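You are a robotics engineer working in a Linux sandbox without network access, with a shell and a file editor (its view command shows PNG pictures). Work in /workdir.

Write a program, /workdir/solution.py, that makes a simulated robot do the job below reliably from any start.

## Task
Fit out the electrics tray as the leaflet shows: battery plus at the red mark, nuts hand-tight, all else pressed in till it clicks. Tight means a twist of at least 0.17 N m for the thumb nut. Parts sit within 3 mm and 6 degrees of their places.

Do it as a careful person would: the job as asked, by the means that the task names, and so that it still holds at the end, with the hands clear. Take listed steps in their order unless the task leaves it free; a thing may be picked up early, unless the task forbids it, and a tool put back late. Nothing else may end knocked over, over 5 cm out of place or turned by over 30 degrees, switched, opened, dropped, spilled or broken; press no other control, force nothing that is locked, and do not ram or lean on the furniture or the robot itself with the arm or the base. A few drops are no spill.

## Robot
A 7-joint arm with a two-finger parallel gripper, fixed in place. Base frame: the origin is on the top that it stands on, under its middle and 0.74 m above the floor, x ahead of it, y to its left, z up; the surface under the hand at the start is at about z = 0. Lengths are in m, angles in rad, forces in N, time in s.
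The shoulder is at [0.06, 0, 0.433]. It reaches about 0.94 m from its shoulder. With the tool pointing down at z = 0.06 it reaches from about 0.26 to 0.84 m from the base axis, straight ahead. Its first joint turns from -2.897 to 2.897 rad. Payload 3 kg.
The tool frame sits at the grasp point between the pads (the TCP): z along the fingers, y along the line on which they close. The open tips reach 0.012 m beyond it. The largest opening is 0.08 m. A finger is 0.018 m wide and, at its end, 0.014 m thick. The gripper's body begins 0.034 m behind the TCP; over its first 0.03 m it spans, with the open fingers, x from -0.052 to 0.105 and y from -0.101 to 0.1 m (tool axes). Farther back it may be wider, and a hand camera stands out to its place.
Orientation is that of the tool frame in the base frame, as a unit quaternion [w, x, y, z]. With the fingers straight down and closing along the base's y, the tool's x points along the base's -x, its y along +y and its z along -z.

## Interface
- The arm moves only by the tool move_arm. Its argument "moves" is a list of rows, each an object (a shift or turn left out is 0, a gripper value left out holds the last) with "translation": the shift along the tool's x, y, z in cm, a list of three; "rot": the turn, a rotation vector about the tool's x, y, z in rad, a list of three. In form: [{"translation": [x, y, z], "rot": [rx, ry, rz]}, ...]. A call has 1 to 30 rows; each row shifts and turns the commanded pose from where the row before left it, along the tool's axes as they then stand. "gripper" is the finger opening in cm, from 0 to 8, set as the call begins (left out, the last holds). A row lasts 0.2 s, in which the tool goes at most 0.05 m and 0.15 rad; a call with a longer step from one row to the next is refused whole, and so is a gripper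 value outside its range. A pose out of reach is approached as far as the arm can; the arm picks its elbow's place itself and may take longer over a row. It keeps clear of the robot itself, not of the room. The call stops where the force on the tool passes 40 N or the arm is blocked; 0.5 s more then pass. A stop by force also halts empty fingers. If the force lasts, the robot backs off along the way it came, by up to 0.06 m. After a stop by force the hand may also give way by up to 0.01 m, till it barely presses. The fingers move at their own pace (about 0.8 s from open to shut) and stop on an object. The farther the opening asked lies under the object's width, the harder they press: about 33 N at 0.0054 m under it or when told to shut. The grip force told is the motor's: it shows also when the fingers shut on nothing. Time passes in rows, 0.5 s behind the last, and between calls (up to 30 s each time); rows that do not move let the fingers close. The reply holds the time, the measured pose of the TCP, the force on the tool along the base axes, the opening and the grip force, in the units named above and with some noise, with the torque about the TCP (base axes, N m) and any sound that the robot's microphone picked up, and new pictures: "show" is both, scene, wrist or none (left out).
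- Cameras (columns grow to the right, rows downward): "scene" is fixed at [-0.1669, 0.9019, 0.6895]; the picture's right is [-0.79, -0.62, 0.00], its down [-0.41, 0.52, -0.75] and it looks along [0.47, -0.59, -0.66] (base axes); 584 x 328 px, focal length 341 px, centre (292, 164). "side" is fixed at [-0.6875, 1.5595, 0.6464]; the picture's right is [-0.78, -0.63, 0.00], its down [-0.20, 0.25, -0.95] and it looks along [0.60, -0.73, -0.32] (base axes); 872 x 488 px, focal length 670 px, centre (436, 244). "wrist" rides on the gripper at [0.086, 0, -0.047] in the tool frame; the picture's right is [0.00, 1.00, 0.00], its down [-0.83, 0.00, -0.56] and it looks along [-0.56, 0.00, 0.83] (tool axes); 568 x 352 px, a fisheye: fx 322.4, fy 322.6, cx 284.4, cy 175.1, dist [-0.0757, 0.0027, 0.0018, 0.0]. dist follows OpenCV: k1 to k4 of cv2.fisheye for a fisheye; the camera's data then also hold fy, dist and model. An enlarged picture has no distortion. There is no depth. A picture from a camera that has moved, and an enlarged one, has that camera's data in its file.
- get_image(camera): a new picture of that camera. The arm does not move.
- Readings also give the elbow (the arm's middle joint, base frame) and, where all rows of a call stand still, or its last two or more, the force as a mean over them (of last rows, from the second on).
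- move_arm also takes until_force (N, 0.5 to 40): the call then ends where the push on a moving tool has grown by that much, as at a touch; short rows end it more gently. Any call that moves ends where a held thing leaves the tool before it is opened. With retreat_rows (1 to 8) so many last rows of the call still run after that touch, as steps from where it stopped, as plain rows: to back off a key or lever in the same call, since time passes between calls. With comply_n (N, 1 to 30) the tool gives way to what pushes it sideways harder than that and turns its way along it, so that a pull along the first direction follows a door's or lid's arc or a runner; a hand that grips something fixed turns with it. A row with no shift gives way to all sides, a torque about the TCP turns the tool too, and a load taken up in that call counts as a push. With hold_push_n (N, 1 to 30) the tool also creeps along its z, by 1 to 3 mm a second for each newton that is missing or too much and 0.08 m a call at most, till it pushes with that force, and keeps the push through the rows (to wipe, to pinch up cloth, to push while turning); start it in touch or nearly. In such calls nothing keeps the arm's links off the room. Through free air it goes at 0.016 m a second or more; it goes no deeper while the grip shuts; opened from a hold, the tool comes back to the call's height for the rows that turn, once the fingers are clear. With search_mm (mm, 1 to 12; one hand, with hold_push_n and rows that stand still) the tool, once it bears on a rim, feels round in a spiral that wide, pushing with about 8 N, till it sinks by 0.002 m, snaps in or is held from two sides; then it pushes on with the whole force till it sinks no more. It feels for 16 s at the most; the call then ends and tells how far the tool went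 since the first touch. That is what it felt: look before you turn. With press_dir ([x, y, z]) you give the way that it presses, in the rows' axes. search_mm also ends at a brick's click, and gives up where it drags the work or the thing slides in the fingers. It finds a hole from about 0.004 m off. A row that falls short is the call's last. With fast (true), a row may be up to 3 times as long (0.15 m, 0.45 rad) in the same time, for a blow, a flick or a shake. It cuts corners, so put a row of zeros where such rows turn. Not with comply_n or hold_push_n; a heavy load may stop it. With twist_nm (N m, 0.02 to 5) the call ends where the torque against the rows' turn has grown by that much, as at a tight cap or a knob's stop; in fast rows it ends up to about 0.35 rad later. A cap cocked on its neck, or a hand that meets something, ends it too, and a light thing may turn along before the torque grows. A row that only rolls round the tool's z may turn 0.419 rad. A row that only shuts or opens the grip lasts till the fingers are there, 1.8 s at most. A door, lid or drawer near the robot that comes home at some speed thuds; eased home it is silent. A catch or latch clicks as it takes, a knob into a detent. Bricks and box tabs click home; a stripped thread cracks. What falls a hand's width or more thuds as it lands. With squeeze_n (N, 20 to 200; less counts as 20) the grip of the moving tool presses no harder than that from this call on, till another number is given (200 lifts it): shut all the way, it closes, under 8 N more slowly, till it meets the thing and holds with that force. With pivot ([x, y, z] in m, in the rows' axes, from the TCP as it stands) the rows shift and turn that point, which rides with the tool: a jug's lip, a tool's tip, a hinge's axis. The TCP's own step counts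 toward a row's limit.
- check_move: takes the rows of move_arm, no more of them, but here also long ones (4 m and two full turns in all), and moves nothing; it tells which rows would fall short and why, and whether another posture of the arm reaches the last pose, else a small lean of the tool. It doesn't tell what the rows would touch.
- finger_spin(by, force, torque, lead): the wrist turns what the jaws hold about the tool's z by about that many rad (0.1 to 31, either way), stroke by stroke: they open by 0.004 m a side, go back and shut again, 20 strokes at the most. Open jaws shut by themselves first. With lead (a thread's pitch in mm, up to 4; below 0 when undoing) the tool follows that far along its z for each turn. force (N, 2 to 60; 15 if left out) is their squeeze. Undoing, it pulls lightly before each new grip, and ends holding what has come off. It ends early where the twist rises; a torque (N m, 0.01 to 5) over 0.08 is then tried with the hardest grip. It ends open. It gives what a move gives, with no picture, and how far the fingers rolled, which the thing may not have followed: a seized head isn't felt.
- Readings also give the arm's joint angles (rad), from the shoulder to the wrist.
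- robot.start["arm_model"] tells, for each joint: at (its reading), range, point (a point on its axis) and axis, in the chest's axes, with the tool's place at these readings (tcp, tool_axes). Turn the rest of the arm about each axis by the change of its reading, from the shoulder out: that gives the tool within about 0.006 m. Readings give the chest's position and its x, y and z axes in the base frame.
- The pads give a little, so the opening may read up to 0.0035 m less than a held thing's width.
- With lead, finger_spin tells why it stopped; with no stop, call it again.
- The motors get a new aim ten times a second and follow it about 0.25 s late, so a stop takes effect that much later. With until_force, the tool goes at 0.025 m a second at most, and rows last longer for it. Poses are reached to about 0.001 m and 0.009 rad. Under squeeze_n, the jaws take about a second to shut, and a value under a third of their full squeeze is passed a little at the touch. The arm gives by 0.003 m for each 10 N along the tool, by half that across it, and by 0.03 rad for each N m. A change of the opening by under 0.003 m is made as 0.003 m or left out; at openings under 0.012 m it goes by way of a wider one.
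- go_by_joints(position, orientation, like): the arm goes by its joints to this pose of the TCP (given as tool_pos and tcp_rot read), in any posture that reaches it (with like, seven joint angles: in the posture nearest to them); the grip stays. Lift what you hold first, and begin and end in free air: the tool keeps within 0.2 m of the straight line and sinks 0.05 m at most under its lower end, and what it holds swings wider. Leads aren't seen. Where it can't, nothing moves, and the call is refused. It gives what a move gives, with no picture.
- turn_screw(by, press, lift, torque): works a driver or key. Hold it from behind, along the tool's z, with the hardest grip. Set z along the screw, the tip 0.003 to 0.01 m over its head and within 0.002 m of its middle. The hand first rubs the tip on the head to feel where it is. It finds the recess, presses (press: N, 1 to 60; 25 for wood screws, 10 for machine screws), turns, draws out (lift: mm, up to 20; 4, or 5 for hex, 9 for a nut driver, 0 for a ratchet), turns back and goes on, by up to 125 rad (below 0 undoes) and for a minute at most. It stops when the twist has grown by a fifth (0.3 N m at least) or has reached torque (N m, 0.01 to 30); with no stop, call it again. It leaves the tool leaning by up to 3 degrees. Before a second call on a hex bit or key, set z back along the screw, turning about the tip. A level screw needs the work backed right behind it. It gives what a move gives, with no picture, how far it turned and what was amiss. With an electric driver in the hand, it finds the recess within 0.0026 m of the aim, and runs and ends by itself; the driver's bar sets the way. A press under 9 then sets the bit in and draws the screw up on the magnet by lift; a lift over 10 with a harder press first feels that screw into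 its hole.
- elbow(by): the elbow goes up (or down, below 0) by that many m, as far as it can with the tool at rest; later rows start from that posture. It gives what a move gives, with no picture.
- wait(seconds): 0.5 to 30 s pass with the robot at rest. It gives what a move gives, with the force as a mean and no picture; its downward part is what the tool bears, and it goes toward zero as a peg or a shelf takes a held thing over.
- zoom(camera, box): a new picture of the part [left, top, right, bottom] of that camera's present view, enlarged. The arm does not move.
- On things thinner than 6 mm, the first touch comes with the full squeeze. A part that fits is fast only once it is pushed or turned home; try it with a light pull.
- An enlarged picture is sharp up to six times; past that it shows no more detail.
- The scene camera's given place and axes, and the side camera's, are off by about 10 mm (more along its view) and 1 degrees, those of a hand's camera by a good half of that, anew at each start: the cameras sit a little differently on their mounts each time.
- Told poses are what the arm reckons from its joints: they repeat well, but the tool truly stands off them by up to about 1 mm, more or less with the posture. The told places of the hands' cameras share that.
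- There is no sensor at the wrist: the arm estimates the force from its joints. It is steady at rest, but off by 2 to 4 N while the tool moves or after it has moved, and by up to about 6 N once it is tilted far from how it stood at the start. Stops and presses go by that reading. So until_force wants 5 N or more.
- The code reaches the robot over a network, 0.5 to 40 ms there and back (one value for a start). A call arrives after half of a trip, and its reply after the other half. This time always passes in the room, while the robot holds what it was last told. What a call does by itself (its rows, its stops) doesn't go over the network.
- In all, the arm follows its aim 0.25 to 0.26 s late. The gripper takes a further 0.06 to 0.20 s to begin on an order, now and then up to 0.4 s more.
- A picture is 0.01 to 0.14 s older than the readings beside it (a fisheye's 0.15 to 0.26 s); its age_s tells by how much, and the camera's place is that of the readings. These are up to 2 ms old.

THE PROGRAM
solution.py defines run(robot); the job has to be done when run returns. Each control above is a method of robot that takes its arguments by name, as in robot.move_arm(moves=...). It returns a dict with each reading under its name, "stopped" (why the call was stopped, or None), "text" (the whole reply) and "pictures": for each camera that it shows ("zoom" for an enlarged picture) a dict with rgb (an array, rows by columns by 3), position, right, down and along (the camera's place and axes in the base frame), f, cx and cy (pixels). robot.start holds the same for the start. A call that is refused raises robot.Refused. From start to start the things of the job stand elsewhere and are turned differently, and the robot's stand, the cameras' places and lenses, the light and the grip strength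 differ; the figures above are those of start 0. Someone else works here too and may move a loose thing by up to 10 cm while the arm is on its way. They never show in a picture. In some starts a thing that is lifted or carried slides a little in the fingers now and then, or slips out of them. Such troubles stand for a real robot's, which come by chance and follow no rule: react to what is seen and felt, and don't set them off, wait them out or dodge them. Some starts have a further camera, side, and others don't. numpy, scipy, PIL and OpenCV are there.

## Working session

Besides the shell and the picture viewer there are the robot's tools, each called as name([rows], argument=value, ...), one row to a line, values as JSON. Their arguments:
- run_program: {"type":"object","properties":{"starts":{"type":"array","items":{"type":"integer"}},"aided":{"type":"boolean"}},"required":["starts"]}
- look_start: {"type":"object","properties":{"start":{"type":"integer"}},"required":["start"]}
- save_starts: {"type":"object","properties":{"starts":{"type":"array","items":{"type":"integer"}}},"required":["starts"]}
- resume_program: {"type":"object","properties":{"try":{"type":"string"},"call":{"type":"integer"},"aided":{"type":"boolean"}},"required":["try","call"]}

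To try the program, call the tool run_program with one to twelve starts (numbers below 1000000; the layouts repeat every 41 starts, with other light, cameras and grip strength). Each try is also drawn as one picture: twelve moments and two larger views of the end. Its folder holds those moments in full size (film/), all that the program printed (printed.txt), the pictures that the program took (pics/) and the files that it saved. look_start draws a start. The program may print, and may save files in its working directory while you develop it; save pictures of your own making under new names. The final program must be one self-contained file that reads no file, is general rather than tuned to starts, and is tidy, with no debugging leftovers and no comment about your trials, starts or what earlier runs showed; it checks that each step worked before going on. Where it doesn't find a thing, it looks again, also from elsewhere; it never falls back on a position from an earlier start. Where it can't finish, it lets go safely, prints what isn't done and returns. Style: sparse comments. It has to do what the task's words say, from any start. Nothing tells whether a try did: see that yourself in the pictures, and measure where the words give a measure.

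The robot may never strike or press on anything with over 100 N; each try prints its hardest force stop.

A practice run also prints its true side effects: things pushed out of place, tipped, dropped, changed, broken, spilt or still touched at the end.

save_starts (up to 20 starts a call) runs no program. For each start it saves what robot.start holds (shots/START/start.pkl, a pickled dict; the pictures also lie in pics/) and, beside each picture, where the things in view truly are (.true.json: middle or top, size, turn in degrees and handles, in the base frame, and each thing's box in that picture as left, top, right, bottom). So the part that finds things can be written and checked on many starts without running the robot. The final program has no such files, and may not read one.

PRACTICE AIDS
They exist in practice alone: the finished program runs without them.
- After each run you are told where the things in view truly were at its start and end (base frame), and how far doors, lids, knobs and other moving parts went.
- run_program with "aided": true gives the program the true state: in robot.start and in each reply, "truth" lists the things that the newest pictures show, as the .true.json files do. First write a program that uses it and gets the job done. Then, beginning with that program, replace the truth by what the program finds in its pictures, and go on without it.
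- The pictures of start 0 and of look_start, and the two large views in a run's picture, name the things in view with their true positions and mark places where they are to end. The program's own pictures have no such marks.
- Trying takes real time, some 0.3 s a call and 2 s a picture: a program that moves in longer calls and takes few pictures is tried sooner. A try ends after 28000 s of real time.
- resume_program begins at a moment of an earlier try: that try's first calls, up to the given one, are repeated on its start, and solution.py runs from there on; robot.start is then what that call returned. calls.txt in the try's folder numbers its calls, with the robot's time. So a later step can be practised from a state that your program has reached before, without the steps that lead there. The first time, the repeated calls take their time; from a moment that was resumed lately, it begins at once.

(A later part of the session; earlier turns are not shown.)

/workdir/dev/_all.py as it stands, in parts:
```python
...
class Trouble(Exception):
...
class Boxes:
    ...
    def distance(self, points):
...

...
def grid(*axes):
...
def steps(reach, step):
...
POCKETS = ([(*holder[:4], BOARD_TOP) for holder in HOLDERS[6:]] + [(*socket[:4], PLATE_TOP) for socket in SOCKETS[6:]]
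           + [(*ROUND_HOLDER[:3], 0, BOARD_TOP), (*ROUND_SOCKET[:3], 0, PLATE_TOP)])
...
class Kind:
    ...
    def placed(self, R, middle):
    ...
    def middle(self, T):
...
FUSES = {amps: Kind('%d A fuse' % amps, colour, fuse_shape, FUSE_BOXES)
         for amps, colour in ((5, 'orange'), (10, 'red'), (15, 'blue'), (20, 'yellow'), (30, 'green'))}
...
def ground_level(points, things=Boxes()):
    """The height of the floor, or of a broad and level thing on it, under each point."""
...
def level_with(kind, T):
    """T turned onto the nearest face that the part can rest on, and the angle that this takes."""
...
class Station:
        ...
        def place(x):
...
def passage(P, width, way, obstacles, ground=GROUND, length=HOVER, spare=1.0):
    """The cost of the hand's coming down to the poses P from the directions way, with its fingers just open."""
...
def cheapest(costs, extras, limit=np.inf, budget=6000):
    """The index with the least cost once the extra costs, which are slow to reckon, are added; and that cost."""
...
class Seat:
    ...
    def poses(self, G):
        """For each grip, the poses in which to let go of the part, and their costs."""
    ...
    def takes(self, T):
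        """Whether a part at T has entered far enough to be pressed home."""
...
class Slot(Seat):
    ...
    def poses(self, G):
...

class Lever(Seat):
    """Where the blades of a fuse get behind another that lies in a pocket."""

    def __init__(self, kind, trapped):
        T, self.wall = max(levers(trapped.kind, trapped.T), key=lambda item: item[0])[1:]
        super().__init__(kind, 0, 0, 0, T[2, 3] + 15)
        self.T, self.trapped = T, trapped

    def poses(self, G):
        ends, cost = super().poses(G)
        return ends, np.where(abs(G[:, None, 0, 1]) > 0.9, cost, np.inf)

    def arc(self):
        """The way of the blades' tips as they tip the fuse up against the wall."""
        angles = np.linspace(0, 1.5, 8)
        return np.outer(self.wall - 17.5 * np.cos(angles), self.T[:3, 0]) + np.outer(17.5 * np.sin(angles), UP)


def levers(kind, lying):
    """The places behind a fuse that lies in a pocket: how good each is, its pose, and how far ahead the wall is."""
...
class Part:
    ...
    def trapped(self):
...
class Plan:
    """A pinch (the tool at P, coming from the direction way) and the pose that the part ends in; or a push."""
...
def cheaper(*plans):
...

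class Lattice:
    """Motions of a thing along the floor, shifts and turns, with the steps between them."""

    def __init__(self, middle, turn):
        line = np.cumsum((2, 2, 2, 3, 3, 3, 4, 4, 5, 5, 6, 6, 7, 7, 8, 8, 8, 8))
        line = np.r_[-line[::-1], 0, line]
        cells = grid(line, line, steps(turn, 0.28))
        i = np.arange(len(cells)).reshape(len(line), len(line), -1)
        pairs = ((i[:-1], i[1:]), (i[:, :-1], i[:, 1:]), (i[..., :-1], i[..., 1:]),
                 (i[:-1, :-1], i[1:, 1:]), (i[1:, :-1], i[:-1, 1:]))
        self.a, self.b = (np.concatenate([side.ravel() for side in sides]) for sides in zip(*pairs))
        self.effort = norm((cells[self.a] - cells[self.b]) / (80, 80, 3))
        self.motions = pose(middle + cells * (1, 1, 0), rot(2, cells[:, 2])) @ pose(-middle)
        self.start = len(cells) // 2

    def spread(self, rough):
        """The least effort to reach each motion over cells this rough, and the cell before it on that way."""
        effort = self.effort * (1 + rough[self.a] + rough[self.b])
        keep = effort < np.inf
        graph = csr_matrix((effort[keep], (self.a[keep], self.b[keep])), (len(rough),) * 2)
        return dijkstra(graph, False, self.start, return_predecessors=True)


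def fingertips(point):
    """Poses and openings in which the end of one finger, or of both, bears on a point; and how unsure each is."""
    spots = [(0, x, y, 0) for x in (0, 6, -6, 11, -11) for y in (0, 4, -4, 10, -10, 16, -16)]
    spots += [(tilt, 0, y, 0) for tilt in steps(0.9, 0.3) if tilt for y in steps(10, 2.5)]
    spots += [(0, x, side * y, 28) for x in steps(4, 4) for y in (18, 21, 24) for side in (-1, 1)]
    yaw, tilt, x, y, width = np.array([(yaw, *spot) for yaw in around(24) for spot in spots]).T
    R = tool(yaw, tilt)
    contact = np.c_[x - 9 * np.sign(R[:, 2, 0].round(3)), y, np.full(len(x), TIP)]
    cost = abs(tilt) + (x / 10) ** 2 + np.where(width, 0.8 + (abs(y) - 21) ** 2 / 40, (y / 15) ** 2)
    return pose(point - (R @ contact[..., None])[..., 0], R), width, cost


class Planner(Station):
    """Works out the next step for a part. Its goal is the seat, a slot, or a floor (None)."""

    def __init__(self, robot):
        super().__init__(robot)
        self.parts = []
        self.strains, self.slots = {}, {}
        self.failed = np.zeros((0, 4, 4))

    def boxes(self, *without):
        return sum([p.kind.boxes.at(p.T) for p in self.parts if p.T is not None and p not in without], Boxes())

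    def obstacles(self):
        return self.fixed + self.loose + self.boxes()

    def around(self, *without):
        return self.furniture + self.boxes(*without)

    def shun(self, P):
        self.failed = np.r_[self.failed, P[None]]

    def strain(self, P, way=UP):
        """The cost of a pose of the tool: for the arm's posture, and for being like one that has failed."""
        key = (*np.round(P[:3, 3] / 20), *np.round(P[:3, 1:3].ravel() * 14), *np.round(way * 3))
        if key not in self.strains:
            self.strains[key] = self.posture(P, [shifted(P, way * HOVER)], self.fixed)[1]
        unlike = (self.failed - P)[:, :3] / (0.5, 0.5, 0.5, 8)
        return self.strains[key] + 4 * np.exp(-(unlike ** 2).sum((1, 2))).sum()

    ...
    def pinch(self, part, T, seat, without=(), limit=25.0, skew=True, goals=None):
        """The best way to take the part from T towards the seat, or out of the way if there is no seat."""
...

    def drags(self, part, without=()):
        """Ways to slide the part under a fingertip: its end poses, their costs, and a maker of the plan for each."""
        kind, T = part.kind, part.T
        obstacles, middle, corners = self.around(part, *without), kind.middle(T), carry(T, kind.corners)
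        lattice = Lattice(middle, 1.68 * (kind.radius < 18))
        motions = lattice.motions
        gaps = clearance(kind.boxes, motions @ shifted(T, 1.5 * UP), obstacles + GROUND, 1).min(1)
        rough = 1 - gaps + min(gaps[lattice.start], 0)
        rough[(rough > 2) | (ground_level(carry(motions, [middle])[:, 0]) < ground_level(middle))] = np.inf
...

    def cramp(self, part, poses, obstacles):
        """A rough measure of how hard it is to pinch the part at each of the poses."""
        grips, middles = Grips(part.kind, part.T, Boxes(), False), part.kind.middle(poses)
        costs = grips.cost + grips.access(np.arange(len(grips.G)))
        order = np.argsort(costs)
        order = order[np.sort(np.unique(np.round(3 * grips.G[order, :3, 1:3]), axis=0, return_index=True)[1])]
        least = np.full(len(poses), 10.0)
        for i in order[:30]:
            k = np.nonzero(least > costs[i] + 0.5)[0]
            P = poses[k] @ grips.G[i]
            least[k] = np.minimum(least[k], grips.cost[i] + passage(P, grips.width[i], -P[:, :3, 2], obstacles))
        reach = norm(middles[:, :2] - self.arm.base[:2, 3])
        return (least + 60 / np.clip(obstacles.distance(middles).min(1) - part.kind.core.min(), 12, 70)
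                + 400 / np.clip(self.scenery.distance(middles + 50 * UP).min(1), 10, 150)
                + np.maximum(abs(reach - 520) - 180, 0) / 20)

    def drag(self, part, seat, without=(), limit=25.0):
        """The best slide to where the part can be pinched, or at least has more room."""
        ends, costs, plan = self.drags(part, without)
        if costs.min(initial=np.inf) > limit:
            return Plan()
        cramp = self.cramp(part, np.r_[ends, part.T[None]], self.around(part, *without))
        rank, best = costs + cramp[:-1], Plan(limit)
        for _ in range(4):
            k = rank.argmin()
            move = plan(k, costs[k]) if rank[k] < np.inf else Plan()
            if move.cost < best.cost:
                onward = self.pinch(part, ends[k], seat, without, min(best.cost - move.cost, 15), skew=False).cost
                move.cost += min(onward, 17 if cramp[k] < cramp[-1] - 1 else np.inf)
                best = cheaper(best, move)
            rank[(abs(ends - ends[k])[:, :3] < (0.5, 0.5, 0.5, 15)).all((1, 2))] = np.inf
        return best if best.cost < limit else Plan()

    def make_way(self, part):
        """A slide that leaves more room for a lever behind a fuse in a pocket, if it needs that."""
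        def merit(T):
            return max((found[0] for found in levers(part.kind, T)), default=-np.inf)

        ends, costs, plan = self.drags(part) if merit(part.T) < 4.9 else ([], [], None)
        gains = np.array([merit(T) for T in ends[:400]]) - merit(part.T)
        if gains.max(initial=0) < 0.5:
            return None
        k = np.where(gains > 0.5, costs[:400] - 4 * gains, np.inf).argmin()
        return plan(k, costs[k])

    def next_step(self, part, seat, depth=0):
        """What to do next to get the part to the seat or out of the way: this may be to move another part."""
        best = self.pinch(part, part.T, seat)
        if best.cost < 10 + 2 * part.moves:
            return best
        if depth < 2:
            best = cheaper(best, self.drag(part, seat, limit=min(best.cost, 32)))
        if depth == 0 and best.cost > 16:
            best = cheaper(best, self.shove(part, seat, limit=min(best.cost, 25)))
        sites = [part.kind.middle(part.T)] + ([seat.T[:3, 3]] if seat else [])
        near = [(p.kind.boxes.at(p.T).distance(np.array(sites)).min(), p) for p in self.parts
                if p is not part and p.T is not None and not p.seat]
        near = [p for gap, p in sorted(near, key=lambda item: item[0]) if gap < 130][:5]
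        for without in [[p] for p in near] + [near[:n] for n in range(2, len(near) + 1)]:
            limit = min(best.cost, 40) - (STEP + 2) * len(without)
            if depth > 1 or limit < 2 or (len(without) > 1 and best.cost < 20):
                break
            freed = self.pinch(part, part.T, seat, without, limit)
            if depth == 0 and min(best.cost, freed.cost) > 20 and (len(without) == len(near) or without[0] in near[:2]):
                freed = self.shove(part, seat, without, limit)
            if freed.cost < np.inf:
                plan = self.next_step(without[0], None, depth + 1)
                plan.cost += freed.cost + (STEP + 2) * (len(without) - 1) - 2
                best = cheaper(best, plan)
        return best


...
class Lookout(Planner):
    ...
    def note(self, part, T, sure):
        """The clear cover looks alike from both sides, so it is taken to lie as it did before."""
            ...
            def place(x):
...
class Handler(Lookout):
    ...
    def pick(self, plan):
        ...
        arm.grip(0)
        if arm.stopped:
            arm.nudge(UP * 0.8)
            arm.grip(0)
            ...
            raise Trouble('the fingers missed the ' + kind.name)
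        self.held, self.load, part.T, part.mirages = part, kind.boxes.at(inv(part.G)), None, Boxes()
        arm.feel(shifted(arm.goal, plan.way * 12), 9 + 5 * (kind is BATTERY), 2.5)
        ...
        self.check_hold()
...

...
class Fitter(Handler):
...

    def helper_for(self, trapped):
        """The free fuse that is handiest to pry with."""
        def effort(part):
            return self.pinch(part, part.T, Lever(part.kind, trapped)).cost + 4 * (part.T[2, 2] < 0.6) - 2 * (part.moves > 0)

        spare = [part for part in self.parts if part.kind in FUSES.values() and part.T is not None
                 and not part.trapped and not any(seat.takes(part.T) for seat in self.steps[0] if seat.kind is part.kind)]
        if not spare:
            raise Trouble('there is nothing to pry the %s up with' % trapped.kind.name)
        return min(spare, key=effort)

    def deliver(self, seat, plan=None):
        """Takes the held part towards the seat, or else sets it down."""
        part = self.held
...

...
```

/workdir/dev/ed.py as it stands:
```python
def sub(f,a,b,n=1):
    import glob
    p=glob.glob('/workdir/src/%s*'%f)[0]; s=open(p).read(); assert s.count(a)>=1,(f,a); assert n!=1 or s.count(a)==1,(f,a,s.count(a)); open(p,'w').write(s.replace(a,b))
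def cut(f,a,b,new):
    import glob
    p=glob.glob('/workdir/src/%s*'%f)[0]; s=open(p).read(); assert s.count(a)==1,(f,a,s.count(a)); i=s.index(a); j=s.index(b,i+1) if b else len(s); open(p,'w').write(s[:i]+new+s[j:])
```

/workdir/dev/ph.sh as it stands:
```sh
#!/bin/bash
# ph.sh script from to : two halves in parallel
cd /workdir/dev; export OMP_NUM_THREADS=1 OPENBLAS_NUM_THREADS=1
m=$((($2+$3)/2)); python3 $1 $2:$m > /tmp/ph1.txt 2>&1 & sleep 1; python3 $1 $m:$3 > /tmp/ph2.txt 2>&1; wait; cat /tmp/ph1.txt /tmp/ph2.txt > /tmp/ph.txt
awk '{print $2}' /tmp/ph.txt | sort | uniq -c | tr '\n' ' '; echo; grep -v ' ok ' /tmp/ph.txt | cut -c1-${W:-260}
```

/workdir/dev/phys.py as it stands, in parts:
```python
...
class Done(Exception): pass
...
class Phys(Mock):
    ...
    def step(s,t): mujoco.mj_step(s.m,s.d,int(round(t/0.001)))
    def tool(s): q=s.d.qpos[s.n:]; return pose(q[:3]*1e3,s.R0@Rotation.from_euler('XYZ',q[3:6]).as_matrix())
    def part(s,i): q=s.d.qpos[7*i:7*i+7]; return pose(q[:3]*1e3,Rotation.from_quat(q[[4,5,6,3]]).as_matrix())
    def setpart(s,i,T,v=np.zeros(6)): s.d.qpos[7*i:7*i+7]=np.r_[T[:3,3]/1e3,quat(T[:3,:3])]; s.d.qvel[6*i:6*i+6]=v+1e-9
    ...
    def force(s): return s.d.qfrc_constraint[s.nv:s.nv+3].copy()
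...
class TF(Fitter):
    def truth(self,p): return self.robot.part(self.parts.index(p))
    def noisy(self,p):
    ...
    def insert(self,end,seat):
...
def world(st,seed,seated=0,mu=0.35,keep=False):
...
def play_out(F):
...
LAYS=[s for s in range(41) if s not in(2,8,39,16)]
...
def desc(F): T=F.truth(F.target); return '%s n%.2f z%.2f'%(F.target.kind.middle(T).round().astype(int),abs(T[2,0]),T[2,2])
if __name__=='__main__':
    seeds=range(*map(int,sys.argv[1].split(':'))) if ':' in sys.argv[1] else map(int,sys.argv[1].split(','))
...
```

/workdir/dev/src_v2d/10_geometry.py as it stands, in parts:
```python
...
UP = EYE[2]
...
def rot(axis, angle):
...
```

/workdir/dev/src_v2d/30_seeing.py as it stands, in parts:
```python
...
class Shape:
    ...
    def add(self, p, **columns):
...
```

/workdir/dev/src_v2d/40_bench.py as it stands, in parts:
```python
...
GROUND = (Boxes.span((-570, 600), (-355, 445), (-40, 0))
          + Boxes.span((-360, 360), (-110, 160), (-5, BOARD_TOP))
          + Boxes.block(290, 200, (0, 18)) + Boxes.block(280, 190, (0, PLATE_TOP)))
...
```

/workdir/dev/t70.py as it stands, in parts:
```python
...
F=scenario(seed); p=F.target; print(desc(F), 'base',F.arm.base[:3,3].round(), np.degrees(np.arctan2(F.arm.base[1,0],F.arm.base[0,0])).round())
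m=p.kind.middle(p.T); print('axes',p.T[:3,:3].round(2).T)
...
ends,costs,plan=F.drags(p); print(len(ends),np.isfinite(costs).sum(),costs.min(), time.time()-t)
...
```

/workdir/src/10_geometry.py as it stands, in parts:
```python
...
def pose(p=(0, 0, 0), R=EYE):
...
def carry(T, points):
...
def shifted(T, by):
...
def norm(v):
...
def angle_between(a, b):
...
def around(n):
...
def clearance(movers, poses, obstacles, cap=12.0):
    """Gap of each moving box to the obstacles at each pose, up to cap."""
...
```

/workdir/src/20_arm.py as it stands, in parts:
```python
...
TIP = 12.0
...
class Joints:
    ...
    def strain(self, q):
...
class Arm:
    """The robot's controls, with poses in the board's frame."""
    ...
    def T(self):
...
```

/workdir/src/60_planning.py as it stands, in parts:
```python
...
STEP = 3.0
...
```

```bash
cd /workdir/dev; export OMP_NUM_THREADS=1 OPENBLAS_NUM_THREADS=1; cat >> t70.py <<'E'
if len(ends):
    cr=F.cramp(p,np.r_[ends,p.T[None]],F.around(p)); print('cramp now',cr[-1]); 
    for k in np.argsort(costs+cr[:-1])[:5]: print(p.kind.middle(ends[k]).round(),costs[k].round(1),cr[k].round(1),plan(k,costs[k]).cost, F.pinch(p,ends[k],F.goal_seat).cost)
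    print('range',p.kind.middle(ends).min(0).round(),p.kind.middle(ends).max(0).round())
P,w,u=fingertips(np.r_[m[:2],carry(p.T,p.kind.corners)[:,2].max()]); ways=np.where(P[:,2,2,None]>-0.9,-P[:,:3,2],UP); c=u+passage(P,w,ways,F.around(p),spare=0); print('tips',np.isfinite(c).sum(),[(deg(P[i]),round(c[i],1),round(F.strain(P[i],ways[i]),1)) for i in np.argsort(c)[:8]])
E
for s in 11 75 64; do python3 t70.py $s 2>&1 | sed 's/np.float64//g'; done
```

```text
layout 5
[10 20 27] n1.00 z0.00 base [ 380. -285.   -0.] 90.0
axes [[-0.    0.    1.  ]
 [-0.76 -0.65  0.  ]
 [ 0.65 -0.76  0.  ]]
stand [220. 366. 347. 347. 409. 432. 418. 418. 457. 458. 176.]
inf 0.5241255760192871
11 11 7.1979145453877 0.7141199111938477
inf 0.9763693809509277
inf 1.0164825916290283
cramp now 17.666666666666668
[10. 20. 27.] 7.2 17.7 7.1979145453877 inf
[ 8. 20. 27.] 7.3 17.7 7.3277176320235 inf
[ 8. 18. 27.] 7.4 17.7 7.390589598561128 inf
[ 6. 20. 27.] 7.4 17.7 7.422304015555215 inf
[ 6. 18. 27.] 7.4 17.7 7.44162662386824 inf
range [ 4. 16. 27.] [10. 22. 27.]
tips 10 [('+0', (3.2), (0.0)), ('+0', (3.2), (0.0)), ('-34', (3.8), (0.3)), ('+34', (3.8), (0.2)), ('+34', (4.2), (1.4)), ('+34', (4.3), (1.4)), ('+34', (4.4), (1.4)), ('+0', (9.4), (0.0))]
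layout 27
[-86  61  27] n1.00 z0.00 base [ 380. -285.   -0.] -180.0
axes [[-0.   -0.    1.  ]
 [ 0.15 -0.99  0.  ]
 [ 0.99  0.15  0.  ]]
bar [-179.  -23.   15.] 94.0
30 A fuse [ -8. -48.  38.] 124.0
stand [383. 441. 505. 453. 441. 499. 544. 505. 499. 756. 169.]
inf 0.4250328540802002
347 347 5.282862219888842 0.5134017467498779
inf 0.8658337593078613
inf 0.9057497978210449
cramp now 16.736533990922943
[-82.  59.  27.] 5.4 16.1 5.351386314850094 inf
[-80.  59.  27.] 5.4 16.1 5.3763863148500945 inf
[-77.  59.  27.] 5.4 16.1 5.413886314850094 inf
[-74.  59.  27.] 5.5 16.1 5.451386314850095 inf
[-84.  59.  27.] 5.3 16.3 5.326386314850095 inf
range [-90.  52.  27.] [-19.  67.  27.]
tips 10 [('+34', (1.1), (0.2)), ('+34', (1.3), (0.2)), ('+34', (1.5), (0.2)), ('+17', (2.7), (0.1)), ('+17', (2.7), (0.1)), ('+17', (2.7), (0.1)), ('+17', (2.8), (0.1)), ('+17', (2.9), (0.1))]
layout 21
[  45 -215    2] n1.00 z0.00 base [ 180. -285.   -0.] 90.0
axes [[-0.    0.   -1.  ]
 [-0.98 -0.18  0.  ]
 [-0.18  0.98  0.  ]]
stand [ 64. 131. 100.  99. 119. 267. 254. 253. 257. 205. 440.]
inf 0.6993048191070557
Traceback (most recent call last):
  File "/workdir/dev/t70.py", line 9, in <module>
    ends,costs,plan=F.drags(p); print(len(ends),np.isfinite(costs).sum(),costs.min(), time.time()-t)
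                                                                         ~~~~~~~~~^^
ValueError: zero-size array to reduction operation minimum which has no identity
```

```bash
cd /workdir/dev; export OMP_NUM_THREADS=1 OPENBLAS_NUM_THREADS=1; cat > e.py <<'E'
from ed import *
cut('62_','class Lattice:','class Planner','''def fingertips(point):
    """Poses and openings in which the end of one finger, or of both, bears on a point; and how unsure each is."""
    spots = [(0, x, y, 0) for x in (0, 6, -6, 11, -11) for y in (0, 4, -4, 10, -10, 16, -16)]
    spots += [(tilt, x, y, 0) for tilt in steps(0.9, 0.3) if tilt for x in steps(4.5, 4.5) for y in steps(10, 2.5)]
    spots += [(0, x, side * y, 28) for x in steps(4, 4) for y in (18, 21, 24) for side in (-1, 1)]
    yaw, tilt, x, y, width = np.array([(yaw, *spot) for yaw in around(24) for spot in spots]).T
    R = tool(yaw, tilt)
    contact = np.c_[x - 9 * np.sign(R[:, 2, 0].round(3)), y, np.full(len(x), TIP)]
    cost = abs(tilt) + (x / np.where(tilt, 4, 10)) ** 2 + np.where(width, 0.8 + (abs(y) - 21) ** 2 / 40, (y / 15) ** 2)
    return pose(point - (R @ contact[..., None])[..., 0], R), width, cost


class Slides:
    """The shifts and turns along the floor that a fingertip can give a part, as cells of a lattice, and their costs."""

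    def __init__(self, part, obstacles, strain):
        kind, T = part.kind, part.T
        middle, corners = kind.middle(T), carry(T, kind.corners)
        self.part, self.strain = part, strain
        self.lay_out(middle, 1.68 * (kind.radius < 18))
        self.ends = self.motions @ T
        gaps = clearance(kind.boxes, shifted(self.ends, 1.5 * UP), obstacles + GROUND, 1).min(1)
        self.rough = np.maximum(1 - gaps + min(gaps[self.start], 0), 0)
        self.rough[(self.rough > 2) | (ground_level(kind.middle(self.ends)) < ground_level(middle))] = np.inf
        self.cells = np.nonzero(self.spread(self.rough, [self.start], [0])[0] < np.inf)[0]
        flat = level_with(kind, T)[1] < 0.12
        tall = np.ptp(corners[:, 2]) > np.delete(np.ptp(kind.corners, axis=0), abs(T[2, :3]).argmax()).min()
        self.try_fingertips(np.r_[middle[:2], corners[:, 2].max()] if flat else corners[corners[:, 2].argmax()], obstacles)
        self.costs += STEP + 1 + 3 * (tall or not flat)

    def lay_out(self, middle, turn):
        line = np.cumsum((2, 2, 2, 3, 3, 3, 4, 4, 5, 5, 6, 6, 7, 7, 8, 8, 8, 8))
        line = np.r_[-line[::-1], 0, line]
        cells = grid(line, line, steps(turn, 0.28))
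        i = np.arange(len(cells)).reshape(len(line), len(line), -1)
        pairs = ((i[:-1], i[1:]), (i[:, :-1], i[:, 1:]), (i[..., :-1], i[..., 1:]),
                 (i[:-1, :-1], i[1:, 1:]), (i[1:, :-1], i[:-1, 1:]))
        self.a, self.b = (np.concatenate([side.ravel() for side in sides]) for sides in zip(*pairs))
        self.effort = norm((cells[self.a] - cells[self.b]) / (80, 80, 3))
        self.motions = pose(middle + cells * (1, 1, 0), rot(2, cells[:, 2])) @ pose(-middle)
        self.start = len(cells) // 2

    def spread(self, rough, sources, costs):
        """The least cost of getting from a source to each cell, and the cell before it on that way."""
        count = len(rough)
        effort = np.r_[self.effort * (1 + rough[self.a] + rough[self.b]), np.add(costs, 1e-6)]
        a, b, keep = np.r_[self.a, sources], np.r_[self.b, [count] * len(sources)], effort < np.inf
        least, before = dijkstra(csr_matrix((effort[keep], (a[keep], b[keep])), (count + 1,) * 2), False, count, True)
        return least[:-1], before

    def try_fingertips(self, point, obstacles):
        P, width, unsure = fingertips(point)
        ways = np.where(P[:, 2, 2, None] > -0.9, -P[:, :3, 2], UP)
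        unsure = unsure + passage(P, width, ways, obstacles, spare=0)
        self.costs, self.choice, self.tips = np.full(len(self.ends), np.inf), np.zeros(len(self.ends), int), []
        for _ in range(8):
            i, cost = cheapest(unsure, [lambda i: self.strain(P[i], ways[i])], 14)
            if i is None or (len(self.tips) > 1 and (self.costs[self.cells] < cost + 3).mean() > 0.5):
                break
            tight = np.full(len(self.ends), np.inf)
            tight[self.cells] = passage(self.motions[self.cells] @ P[i], width[i], UP, obstacles, length=0, spare=0)
            costs, before = self.spread(tight + self.rough, [self.start], [cost])
            self.choice[costs < self.costs], self.costs = len(self.tips), np.minimum(self.costs, costs)
            self.tips.append((P[i], ways[i], width[i], before))
            unsure[(abs(P - P[i])[:, :3] < (0.3, 0.3, 0.25, 5)).all((1, 2))] = np.inf
            unsure += 0.6 * (abs(P[:, :3, 1] @ P[i, :3, 1]) > 0.97)

    def some(self, count, limit=np.inf):
        """An even sample of the cells, of those under a cost if one is given."""
        return np.random.default_rng(0).permutation(self.cells[self.costs[self.cells] <= limit])[:count]

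    def plan(self, cell):
        (P, way, width, before), cells = self.tips[self.choice[cell]], [cell]
        while cells[0] != self.start:
            cells.insert(0, before[cells[0]])
        path = self.motions[cells] @ P
        return Plan(self.costs[cell] + max(self.strain(path[-1]) - 1, 0), part=self.part, P=P, way=way, width=width, path=path)


''')
cut('62_','    def drags(self','    def cramp(','')
sub('62_','least = np.full(len(poses), 10.0)\n        for i in order[:30]:','least = np.full(len(poses), 16.0)\n        for i in order[:48]:')
cut('62_','    def drag(self','    def next_step(','''    def drag(self, part, seat, without=(), limit=25.0):
        """The best slide to where the part can be pinched, or at least towards such a place."""
        obstacles, best = self.around(part, *without), Plan(limit)
        slides = Slides(part, obstacles, self.strain)
        if slides.costs.min() < limit:
            cells = np.unique(np.r_[slides.some(900), slides.some(600, limit), slides.start])
            left = 8 * slides.spread(slides.rough / 4, cells, self.cramp(part, slides.ends[cells], obstacles) / 8)[0]
            rank = 0.6 * slides.costs + left
            rank[slides.start] = np.inf
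            for _ in range(4):
                k = rank.argmin()
                move = slides.plan(k) if rank[k] < np.inf else Plan()
                if move.cost < best.cost:
                    onward = self.pinch(part, slides.ends[k], seat, without, min(best.cost - move.cost, 15), skew=False).cost
                    move.cost += min(onward, 17 + rank[k] / 10 if left[k] < left[slides.start] - 0.3 else np.inf)
                    best = cheaper(best, move)
                rank[(abs(slides.ends - slides.ends[k])[:, :3] < (0.5, 0.5, 0.5, 15)).all((1, 2))] = np.inf
        return best if best.cost < limit else Plan()

    def make_way(self, part):
        """A slide that leaves more room for a lever behind a fuse in a pocket, if it needs that."""
        def merit(T):
            return max((found[0] for found in levers(part.kind, T)), default=-np.inf)

        if merit(part.T) > 4.9:
            return None
        slides = Slides(part, self.around(part), self.strain)
        cells = slides.some(400, 20)
        gains = np.array([merit(T) for T in slides.ends[cells]]) - merit(part.T)
        if gains.max(initial=0) < 0.5:
            return None
        return slides.plan(cells[np.where(gains > 0.5, slides.costs[cells] - 4 * gains, np.inf).argmin()])

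''')
sub('62_','self.drag(part, seat, limit=min(best.cost, 32))','self.drag(part, seat, limit=min(best.cost, 38))')
E
python3 e.py; time BUDGET=60 python3 phys.py 0,2,11,36 & sleep 2; BUDGET=60 python3 phys.py 75,81,35,48,3; wait
```

```text
75 ok [-86  61  27] n1.00 z0.00 9s picks 4 F10 drag+34[19 -4]+0:24 drag+0[12  0]+16:24 drag+0[-9  0]+16:23 drag+0[4 0]+32:24 ~+40w23>floor:12 !fingers met something beside ~+40w23>floor:16 +45w19>Slot:4 -25w19>Seat:2 
81 ok [-86  61  27] n1.00 z0.00 13s picks 3 F8 drag+34[ 4 -4]+0:24 drag+17[2 0]-16:24 drag+0o[12  0]-16:24 ~+40w23>floor:15 (replan) drag+0[-4  0]+16:24 drag+0o[15  4]-16:24 ~+40w23>floor:12 +45w19>Slot:4 -25w19>Seat:2 
35 ok [-10  52  27] n1.00 z0.00 3s picks 3 F8 drag+34[-15   6]+0:17 +35w19>floor:11 +45w19>Slot:4 -25w19>Seat:2 
48 ok [-6 19 27] n1.00 z0.00 3s picks 2 F8 drag+0[ 45 -67]-32:10 +55w19>Slot:3 -25w19>Seat:2 
3 ok [-72  24  31] n0.00 z-1.00 9s picks 3 F40 drag+0[-67 -45]+0:18 drag+0[  4 -19]+0:13 +0w19>floor:8 +45w19>Slot:4 +20w19>Seat:2 
0 ok [211 -43  11] n1.00 z0.00 57s picks 4 F24 drag+34[-52  -6]+0:14 !fingers met something beside drag+34[-52  -6]+0:17 !fingers met something beside drag+34[-28   4]-32:19 !fingers met something beside drag+34[-52   0]+16:18 !fingers met something beside drag+34[-28   4]-32:22 !fingers met something beside [fuse]drag+52[39 12]+0:34 ~+40w25>floor:15 !fingers met something beside ~+40w25>floor:16 
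2 ok [-65  50  27] n1.00 z0.00 4s picks 3 F7 drag+0[9 6]+16:16 +40w19>floor:12 +45w19>Slot:4 -25w19>Seat:2 
11 ok [10 20 27] n1.00 z0.00 6s picks 2 F16 drag+52[ 33 -75]-48:16 drag+0[-4 -4]+0:25 drag+52[ 39 -67]-48:14 drag+0[ 45 -45]-64:9 +45w19>Slot:4 +25w19>Seat:2 
36 ok [-37  59  31] n0.00 z-1.00 12s picks 3 F10 drag+0[0 0]-16:26 drag+0[-19  -2]-96:17 drag+0[0 0]+16:14 +30w19>floor:9 +45w19>Slot:4 -25w19>Seat:2 
real	1m20.395s
user	1m19.660s
sys	0m0.624s
```

```bash
cd /workdir/dev; export OMP_NUM_THREADS=1 OPENBLAS_NUM_THREADS=1; cat > e.py <<'E'
from ed import *
sub('62_','''        ends, cost = super().poses(G)
        return ends, np.where(abs(G[:, None, 0, 1]) > 0.9, cost, np.inf)
''','''        ends, cost = super().poses(G)
        return ends, cost + WIDTHWISE * (abs(G[:, None, 0, 1]) < 0.9)
''')
sub('62_','class Lever(Seat):','WIDTHWISE = 1.0\nclass Lever(Seat):')
cut('80_','    def helper_for(','    def deliver(','''    def helper_for(self, trapped):
        """The fuse that is handiest to pry with."""
        def effort(part):
            fitted = any(seat.takes(part.T) for seat in self.steps[0] if seat.kind is part.kind)
            cost = self.pinch(part, part.T, Lever(part.kind, trapped)).cost
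            return min(cost, 30) + 4 * (part.T[2, 2] < 0.6) - 2 * (part.moves > 0) + 20 * fitted + 3 * part.setbacks

        spare = [part for part in self.parts if part.kind in FUSES.values() and part.T is not None and not part.trapped]
        if not spare:
            raise Trouble('there is nothing to pry the %s up with' % trapped.kind.name)
        return min(spare, key=effort)

''')
sub('80_','''        self.held, self.load, part.T, part.mirages = part,''','''        if part.seat:
            part.seat.part, part.seat.clicked, part.seat = None, False, None
        self.held, self.load, part.T, part.mirages = part,''')
E
python3 e.py; cat > pock.py <<'E'
from phys import *
import _all
if 'WW' in os.environ: _all.WIDTHWISE=float(os.environ['WW'])
def scen(seed):
    g=np.random.default_rng(seed)
    if seed<4:
        st=(2,8,39,16)[seed]; F=world(st,seed,0); p=next(p for p in F.parts if p.trapped); F.target=p; F.goal_seat=next(s for s in F.steps[0] if s.kind is p.kind); return F
    F=world(int(g.choice(LAYS)),seed,int(g.integers(6)))
    for _ in range(50):
        x,y,w,d,fl=POCKETS[g.integers(len(POCKETS))]
        if F.boxes(F.target).distance(np.array([x,y,fl+8.])).min()<8: continue
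        i=F.parts.index(F.target)
        F.robot.setpart(i,F.target.kind.placed(Rotation.random(random_state=g).as_matrix(),np.r_[g.normal(size=2)*4+(x,y),fl+32]),np.r_[0,0,0,g.normal(size=3)*8]); F.robot.step(1.0)
        F.note(F.target,F.noisy(F.target),False); m=F.target.kind.middle(F.target.T)
        if abs(m[0]-x)<w/2-2 and abs(m[1]-y)<(d or w)/2-2 and m[2]<fl+14: break
    return F
if __name__=='__main__':
    seeds=range(*map(int,sys.argv[1].split(':'))) if ':' in sys.argv[1] else map(int,sys.argv[1].split(','))
    for seed in seeds:
        F=scen(seed); d=desc(F); res=play_out(F); print(seed,res,d,'%.0fs'%(time.process_time()-F.t0),'picks',F.picks,'F%.0f'%F.robot.peak,' '.join(F.trace[:16]),'' if res=='ok' else '-> '+desc(F),flush=True)
E
head -5 det.py; time BUDGET=40 W=1 ./ph.sh pock.py 0 24; cut -c1-330 /tmp/ph.txt
```

```text
from dims import *
ORDER=[('battery',BATTERY),('cover',COVER),('ignition',IGNITION),('flasher',FLASHER),('regulator',REGULATOR),('relay',RELAY),('relay',RELAY),('bar',BAR),('nut',NUT),('nut',NUT),('cap',RED_CAP),('cap',BLACK_CAP)]+[('fuse%d'%a,FUSES[a]) for a in (30,15,10,10,20,5)]
def detect(st,verbose=True):
    views,tr=data(st); known=Boxes(); out=[]; msg=[]; t00=time.time()
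    L=Boxes(*pickle.load(open('leaf.pkl','rb'))[st]); known=L+STAND.at(inv(board_of(st)))
      5 TIME      19 ok 
9
1
1
1
2
0 ok [320  49  11] n1.00 z0.00 24s picks 4 F7 drag+0o[-4  0]+0:5 [5 A ]+45w19>Slot:3 [5 A ]-25w19>Leve:4 pry (helper seated) +0w5>floor:11 +50w5>Seat:4 
1 ok [321  46  11] n1.00 z0.00 14s picks 3 F8 [10 A]+0w5>Leve:2 pry (helper seated) +0w5>floor:11 +50w5>Seat:5 
2 ok [322  49  11] n1.00 z0.00 15s picks 3 F10 [30 A]+0w5>Leve:2 pry (helper seated) +0w5>floor:11 +50w5>Seat:3 
3 ok [255  52  11] n1.00 z0.00 22s picks 5 F22 drag+0[0 2]+0:5 [5 A ]+30w19>Leve:3 pry +15w5>floor:11 +50w5>Slot:6 -25w19>Slot:6 +0w5>Seat:2 
4 ok [-45  -1  34] n0.48 z0.00 5s picks 2 F8 ~+6w15>floor:14 +55w5>Seat:6 
5 ok [182  57  18] n0.61 z-0.00 5s picks 3 F7 ~+0w15>floor:13 -30w5>Slot:6 +0w19>Seat:1 
6 ok [-31   4  34] n0.00 z0.00 5s picks 2 F7 ~+21w7>floor:15 +60w5>Seat:5 
7 ok [ 97 -36  34] n0.00 z0.00 4s picks 3 F7 +0w5>floor:10 -30w5>Slot:6 +0w19>Seat:1 
8 ok [257  48  11] n1.00 z0.00 21s picks 5 F10 [5 A ]+0w5>Leve:2 pry (helper seated) +0w5>floor:11 +50w5>Slot:6 +25w19>Slot:6 +0w5>Seat:3 
9 TIME [27  5 27] n1.00 z0.00 50s picks 2 F42 drag+0o[-2  0]+32:6 [15 A]+0w19>Leve:3 pry (helper seated) drag+0o[0 2]-16:6 [15 A]+0w19>Leve:3 pry -> [27  6 27] n1.00 z0.00
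10 ok [203 117  16] n0.89 z0.17 18s picks 6 F22 ~+0w20>floor:13 !fingers missed 5 A ~+0w20>floor:14 (replan) ~+0w20>floor:15 (replan) ~+0w20>floor:13 !fingers missed 5 A ~+0w20>floor:16 !fingers missed 5 A +1w19>floor:11 (replan) +4w19>floor:12 +45w19>Slot:4 -25w19>Seat:1 
11 ok [90 60 35] n0.70 z0.72 12s picks 2 F14 ~+40w21>floor:17 (replan) [15 A]+0w5>Leve:2 pry (helper seated) +0w5>Seat:1 
12 ok [30  4 27] n1.00 z0.00 22s picks 4 F9 drag+0o[ 4 -2]+0:6 drag+0o[2 2]+32:6 [15 A]+0w5>Leve:3 pry (helper seated) ~+6w9>floor:15 +60w5>Seat:4 +0w5>Seat:3 
13 ok [325  48  11] n1.00 z0.00 17s picks 3 F8 drag+0o[-6 -2]+0:6 [30 A]+0w19>Leve:2 pry (helper seated) +0w5>floor:11 +50w5>Seat:5 
14 TIME [ 93 -40  27] n1.00 z0.00 47s picks 3 F8 drag+0o[-2  2]+0:6 [5 A ]+0w19>floor:6 [5 A ]+45w19>Slot:3 [5 A ]-25w19>Leve:3 pry (helper seated) drag+0o[0 2]+0:6 drag+0o[-2 -4]+0:6 drag+0o[0 4]+0:7 -> [ 90 -38  27] n1.00 z0.00
15 ok [100  59  33] n0.70 z0.00 5s picks 2 F9 ~+0w16>floor:13 +50w5>Seat:6 
16 TIME [322  54  11] n1.00 z0.00 46s picks 3 F10 [10 A]+0w19>floor:6 [10 A]-20w19>Slot:5 [10 A]-25w19>Leve:4 pry (helper seated) [5 A ]drag+0[67 83]+32:11 -> [320  54  11] n1.00 z0.00
17 TIME [-99  -1  27] n1.00 z0.00 46s picks 2 F6 [10 A]+0w5>Leve:4 !fingers missed 10 A [10 A]+0w19>Slot:4 -> [-99  -1  27] n1.00 z0.00
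18 ok [94 55 34] n0.00 z0.00 3s picks 2 F7 +0w5>floor:10 +50w5>Seat:5 
19 ok [30  0 27] n1.00 z0.00 18s picks 4 F8 drag+0o[-4  2]+0:5 drag+0o[-2  2]-32:6 [5 A ]+0w5>Leve:3 pry (helper seated) ~+6w9>floor:15 +50w5>Seat:5 -25w19>Seat:2 
20 ok [210 111  16] n0.82 z-0.00 2s picks 3 F6 +0w19>floor:10 +45w19>Slot:4 -25w19>Seat:2 
21 TIME [301 112  11] n1.00 z0.00 42s picks 4 F8 drag+0o[-4  0]+0:6 [5 A ]~+0w25>floor:11 [5 A ]+45w19>Slot:4 [5 A ]-25w19>Leve:3 pry drag+0o[2 0]+0:6 [5 A ]+25w19>Leve:3 pry (helper seated) -> [303 112  11] n1.00 z0.00
22 ok [102 -38  39] n0.99 z0.04 2s picks 3 F8 +5w19>floor:8 +45w19>Slot:4 -25w19>Seat:2 
23 ok [-100    5   27] n1.00 z0.00 26s picks 5 F9 drag+0o[0 2]+16:6 [5 A ]+0w19>floor:7 [5 A ]+45w19>Slot:4 [5 A ]+20w19>Leve:4 pry (helper seated) ~-21w7>floor:19 +50w5>Seat:5 
real	4m42.373s
user	7m49.296s
sys	0m4.245s
```

```bash
cd /workdir/dev; export OMP_NUM_THREADS=1 OPENBLAS_NUM_THREADS=1; cat > t71.py <<'E'
from pock import *
_d=TF.descend
def descend(s,P,*a,**k):
    r=_d(s,P,*a,**k)
    if s.held and s.target.trapped and s.held is not s.target:
        lv=max(levers(s.target.kind,s.truth(s.target)),key=lambda i:i[0],default=[0]); s.say('<m%.1f short %.1f %s lean %.0f>'%(lv[0],r,desc(s),np.degrees(angle_between(s.truth(s.held)[:3,2],UP))))
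    return r
TF.descend=descend
_l=TF.line_up
def line_up(s,*a,**k):
    r=_l(s,*a,**k)
    if r is None: s.say('noline')
    return r
TF.line_up=line_up
for seed in map(int,sys.argv[1].split(',')):
    F=scen(seed); d=desc(F); res=play_out(F); print(seed,res,d,' '.join(F.trace[:22]),flush=True)
E
BUDGET=40 python3 t71.py 9,16 & sleep 1; BUDGET=40 python3 t71.py 17,21; wait; python3 -m cProfile -o /tmp/p0.prof pock.py 0 >/dev/null;  python3 -c "
import pstats;pstats.Stats('/tmp/p0.prof').sort_stats('cumtime').print_stats(18)" | cut -c1-130 | tail -20
```

```text
17 TIME [-99  -1  27] n1.00 z0.00 [10 A]+0w5>Leve:4 !fingers missed 10 A [10 A]+0w19>Slot:4 <m5.5 short -0.0 [-99  -1  27] n1.00 z0.00 lean 0>
9 TIME [27  5 27] n1.00 z0.00 drag+0o[-2  0]+32:6 [15 A]+0w19>Leve:3 pry <m4.9 short -0.0 [26  5 27] n1.00 z0.00 lean 0> <m4.6 short -0.0 [27  5 27] n1.00 z0.00 lean 0> <m4.7 short 17.4 [27  5 27] n1.00 z0.00 lean 4> (helper seated) drag+0o[0 2]-16:6 [15 A]+0w19>Leve:3 pry <m4.9 short -0.0 [27  6 27] n1.00 z0.00 lean 1> <m4.9 short 4.2 [27  6 27] n1.00 z-0.00 lean 1> <m4.9 short -0.2 [27  6 27] n1.00 z0.00 lean 0> <m4.6 short -0.0 [27  6 27] n1.00 z0.00 lean 1>
21 TIME [301 112  11] n1.00 z0.00 drag+0o[-4  0]+0:6 [5 A ]~+0w25>floor:11 [5 A ]+45w19>Slot:4 <m5.5 short -0.0 [297 112  11] n1.00 z0.00 lean 12> [5 A ]-25w19>Leve:3 pry <m5.5 short -0.0 [297 112  11] n1.00 z0.00 lean 0> <m5.5 short -0.0 [297 112  11] n1.00 z0.00 lean 1> <m5.5 short -0.0 [297 112  11] n1.00 z0.00 lean 1> noline <m4.9 short -0.0 [301 112  11] n1.00 z0.00 lean 12> drag+0o[2 0]+0:6 [5 A ]+25w19>Leve:3 pry <m5.5 short -0.0 [303 112  11] n1.00 z0.00 lean 1> <m5.5 short -0.0 [303 112  11] n1.00 z0.00 lean 0> noline (helper seated)
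16 TIME [322  54  11] n1.00 z0.00 [10 A]+0w19>floor:6 [10 A]-20w19>Slot:5 <m5.1 short -0.0 [322  54  11] n1.00 z0.00 lean 11> [10 A]-25w19>Leve:4 pry <m5.1 short -0.0 [322  54  11] n1.00 z0.00 lean 1> <m5.5 short 27.8 [321  54  11] n1.00 z0.00 lean 5> <m5.5 short -0.0 [321  54  11] n1.00 z0.00 lean 1> noline (helper seated) [5 A ]drag+0[67 83]+32:11
        1    0.000    0.000   28.073   28.073 pock.py:1(<module>)
        1    0.000    0.000   27.186   27.186 /workdir/dev/phys.py:126(play_out)
        1    0.000    0.000   27.186   27.186 /workdir/dev/_all.py:2866(fill)
       10    0.000    0.000   27.186    2.719 /workdir/dev/phys.py:102(advance)
       10    0.000    0.000   27.186    2.719 /workdir/dev/_all.py:2828(advance)
   405/78    0.022    0.000   25.032    0.321 /workdir/dev/_all.py:2007(pinch)
       48    0.001    0.000   19.300    0.402 /workdir/dev/_all.py:1972(goals)
       48    0.014    0.000   19.299    0.402 /workdir/dev/_all.py:1958(good_slots)
      604    0.030    0.000   16.580    0.027 /workdir/dev/_all.py:1989(choose)
      625    0.068    0.000   13.913    0.022 /workdir/dev/_all.py:1689(cheapest)
14821/12739    0.007    0.000   13.705    0.001 {built-in method builtins.min}
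        4    0.000    0.000   13.705    3.426 /workdir/dev/_all.py:2726(helper_for)
       20    0.000    0.000   13.699    0.685 /workdir/dev/_all.py:2728(effort)
     8894    0.714    0.000   13.536    0.002 /workdir/dev/_all.py:1668(passage)
    57034    3.422    0.000   11.175    0.000 /workdir/dev/_all.py:162(clearance)
     3283    0.103    0.000    8.818    0.003 /workdir/dev/_all.py:1611(access)
     3282    0.010    0.000    8.773    0.003 /workdir/dev/_all.py:1998(<lambda>)
      425    0.099    0.000    7.122    0.017 /workdir/dev/_all.py:1601(__init__)
```

```bash
cd /workdir/dev; export OMP_NUM_THREADS=1 OPENBLAS_NUM_THREADS=1; cat t_pry.py | head -60; cat > t72.py <<'E'
from pock import *
_l=Arm.line
def line(s,T,step=40.,**o):
    r=_l(s,T,step,**o)
    if o.get('until_force')==20:
        Tt=F.truth(F.target); H=F.truth(F.held); sys.stderr.write('  tip %s lean %.0f trapped %s ang %.0f F%s %s\n'%(H[:3,3].round(1),np.degrees(angle_between(H[:3,2],UP)),F.target.kind.middle(Tt).round(1),np.degrees(np.arccos(abs(Tt[2,0]))),s.force.round(1),r))
    return r
Arm.line=line
_p=TF.withdraw
def withdraw(s,*a,**k):
    _p(s,*a,**k)
    if F.trace and F.trace[-1]=='pry': sys.stderr.write('after %s\n'%desc(F)); raise Done('x')
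TF.withdraw=withdraw
for seed in map(int,sys.argv[1].split(',')):
    F=scen(seed); d=desc(F); res=play_out(F); print(seed,res,d,' '.join(F.trace[:22]),flush=True)
E
BUDGET=40 python3 t72.py 9,13 2>/tmp/a.txt & sleep 1; BUDGET=40 python3 t72.py 16,1 2>/tmp/b.txt; wait; cat /tmp/a.txt /tmp/b.txt
```

```text
from sim import *
def setupF(st):
    S=Fitter(Mock(st if os.path.exists('/workdir/shots/%d'%st) else 0)); S.set_board(board_of(st)); S.furnish(Boxes(*pickle.load(open('leaf.pkl','rb'))[st]))
    for p,d in zip(S.parts,pickle.load(open('det_%d.pkl'%st,'rb'))): p.T=d[1]
    return S
for st in map(int,sys.argv[1:]):
    S=setupF(st); tr=[p for p in S.parts if levers(p)][0]; seat=[s for s in S.steps[0] if s.kind is tr.kind][0]
    t0=time.time(); print(st,tr.kind.name,S.pinch(tr,tr.T,seat).cost)
    for k in range(3):
        S.slots={}
        h=S.helper_for(tr); lv=Lever(h.kind,tr); pl=S.next_step(h,lv); print('  helper',h.kind.name,h.T[2,2].round(2),pl.cost,type(pl.goal).__name__,pl.push,deg(pl.P),'%.0fs'%(time.time()-t0))
        if pl.goal is lv or pl.goal is None: break
        pl.part.T=pl.goal.T; pl.part.moves+=1
    d=lv.T[:3,0]
    for flip in (1,-1):
      for gap in (2.5,4):
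        R=np.array([d,flip*UP,np.cross(d,flip*UP)]).T
        tr.T=tr.kind.placed(R,lv.T[:3,3]+d*(lv.wall-gap)+UP*(9.5-0.9)+R[:,2]*3.5); S.slots={}
        pl=S.next_step(tr,seat); print('   standing',flip,gap,tr.kind.middle(tr.T).round(1),pl.cost,type(pl.goal).__name__,pl.push,pl.cost<99 and (deg(pl.P),pl.width,pl.P[:3,3].round(1),pl.part.kind.name),'%.0fs'%(time.time()-t0))
9 x [27  5 27] n1.00 z0.00 drag+0o[-2  0]+32:6 [15 A]+0w19>Leve:3 pry
16 x [322  54  11] n1.00 z0.00 [10 A]+0w19>floor:6 [10 A]-20w19>Slot:5 [10 A]-25w19>Leve:4 pry
13 x [325  48  11] n1.00 z0.00 drag+0o[-6 -2]+0:6 [30 A]+0w19>Leve:2 pry
1 x [321  46  11] n1.00 z0.00 [10 A]+0w5>Leve:2 pry
  tip [33.9 -2.2 25.9] lean 3 trapped [26.1  4.9 27.4] ang 0 F[-0.9 -1.   0.1] True
  tip [33.9 -2.4 29.7] lean 6 trapped [26.3  4.7 29.2] ang 11 F[-0.2 -0.  -0.1] True
  tip [33.6 -1.9 33.3] lean 8 trapped [26.8  4.8 27.9] ang 3 F[-0.  0. -0.] True
  tip [32.6 -0.3 36.5] lean 8 trapped [26.8  4.7 27.4] ang 0 F[-0.  0. -0.] True
  tip [31.2  1.9 39.3] lean 8 trapped [26.8  4.7 27.4] ang 0 F[ 0. -0. -0.] True
  tip [29.6  4.5 41.4] lean 8 trapped [26.8  4.7 27.4] ang 0 F[-0.  0. -0.] True
  tip [27.8  7.5 42.8] lean 8 trapped [26.8  4.7 27.4] ang 0 F[-0.  0. -0.] True
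  tip [25.8 10.6 43.5] lean 8 trapped [26.8  4.7 27.4] ang 0 F[-0.  0. -0.] True
after [27  5 27] n1.00 z0.00
  tip [322.3  55.1  10.2] lean 2 trapped [319.5  45.2  11.4] ang 0 F[-0.5 -1.5  0.1] True
  tip [322.5  55.2  13.9] lean 5 trapped [319.5  45.4  13.2] ang 11 F[-0.1 -0.6 -0.1] True
  tip [322.2  54.7  17.6] lean 7 trapped [319.   45.4  14.8] ang 22 F[ 0. -0. -0.] True
  tip [321.2  52.9  20.8] lean 7 trapped [319.1  45.6  11.4] ang 0 F[-0.  0. -0.] True
  tip [320.   50.7  23.5] lean 7 trapped [319.1  45.6  11.4] ang 0 F[-0.  0. -0.] True
  tip [318.5  48.   25.6] lean 7 trapped [319.1  45.6  11.4] ang 0 F[ 0. -0. -0.] True
  tip [316.8  45.   27. ] lean 7 trapped [319.1  45.6  11.4] ang 0 F[ 0. -0. -0.] True
  tip [315.   41.7  27.7] lean 7 trapped [319.1  45.6  11.4] ang 0 F[ 0. -0. -0.] True
after [319  46  11] n1.00 z0.00
  tip [321.8  43.9  10.1] lean 5 trapped [321.3  54.9  11.5] ang 0 F[-1.6  1.1  0.1] True
  tip [322.   43.8  13.9] lean 8 trapped [321.4  54.6  13.3] ang 12 F[-0.4  0.1 -0.1] True
  tip [321.9  44.2  17.6] lean 11 trapped [321.2  54.7  15. ] ang 23 F[-0.2  0.1 -0. ] True
  tip [321.2  45.7  20.8] lean 12 trapped [320.9  53.9  11.4] ang 0 F[ 0.  0. -0.] True
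  tip [320.1  48.1  23.6] lean 12 trapped [320.9  53.9  11.4] ang 0 F[-0. -0. -0.] True
  tip [318.8  50.9  25.7] lean 12 trapped [320.9  53.9  11.4] ang 0 F[-0. -0. -0.] True
  tip [317.3  54.   27.1] lean 12 trapped [320.9  53.9  11.4] ang 0 F[-0. -0. -0.] True
  tip [315.8  57.4  27.8] lean 12 trapped [320.9  53.9  11.4] ang 0 F[-0. -0. -0.] True
after [321  54  11] n1.00 z0.00
  tip [322.6  55.    9.9] lean 1 trapped [320.2  45.1  11.4] ang 0 F[ 0.8 -0.2  0. ] True
  tip [322.6  55.1  13.6] lean 1 trapped [320.1  45.2  13.2] ang 11 F[ 2.3 -0.5 -0.1] True
  tip [322.2  54.7  17.4] lean 2 trapped [319.8  45.1  15. ] ang 22 F[ 4.  -1.1  0.8] True
  tip [321.6  53.2  20.9] lean 3 trapped [319.4  44.6  16.4] ang 35 F[ 4.8 -1.5  2.5] True
  tip [320.6  50.9  24.1] lean 2 trapped [318.8  43.6  17.6] ang 49 F[ 4.6 -1.7  4.6] True
  tip [319.1  47.4  26.6] lean 1 trapped [318.1  42.1  18.5] ang 64 F[ 2.8 -1.1  5.8] True
  tip [317.4  43.5  27.8] lean 1 trapped [317.3  40.3  18.7] ang 79 F[ 0.5 -0.1  4. ] True
  tip [315.9  40.1  28. ] lean 1 trapped [316.6  38.9  18.5] ang 90 F[ 0.4 -0.1  1.3] True
after [317  39  18] n0.00 z0.00
```

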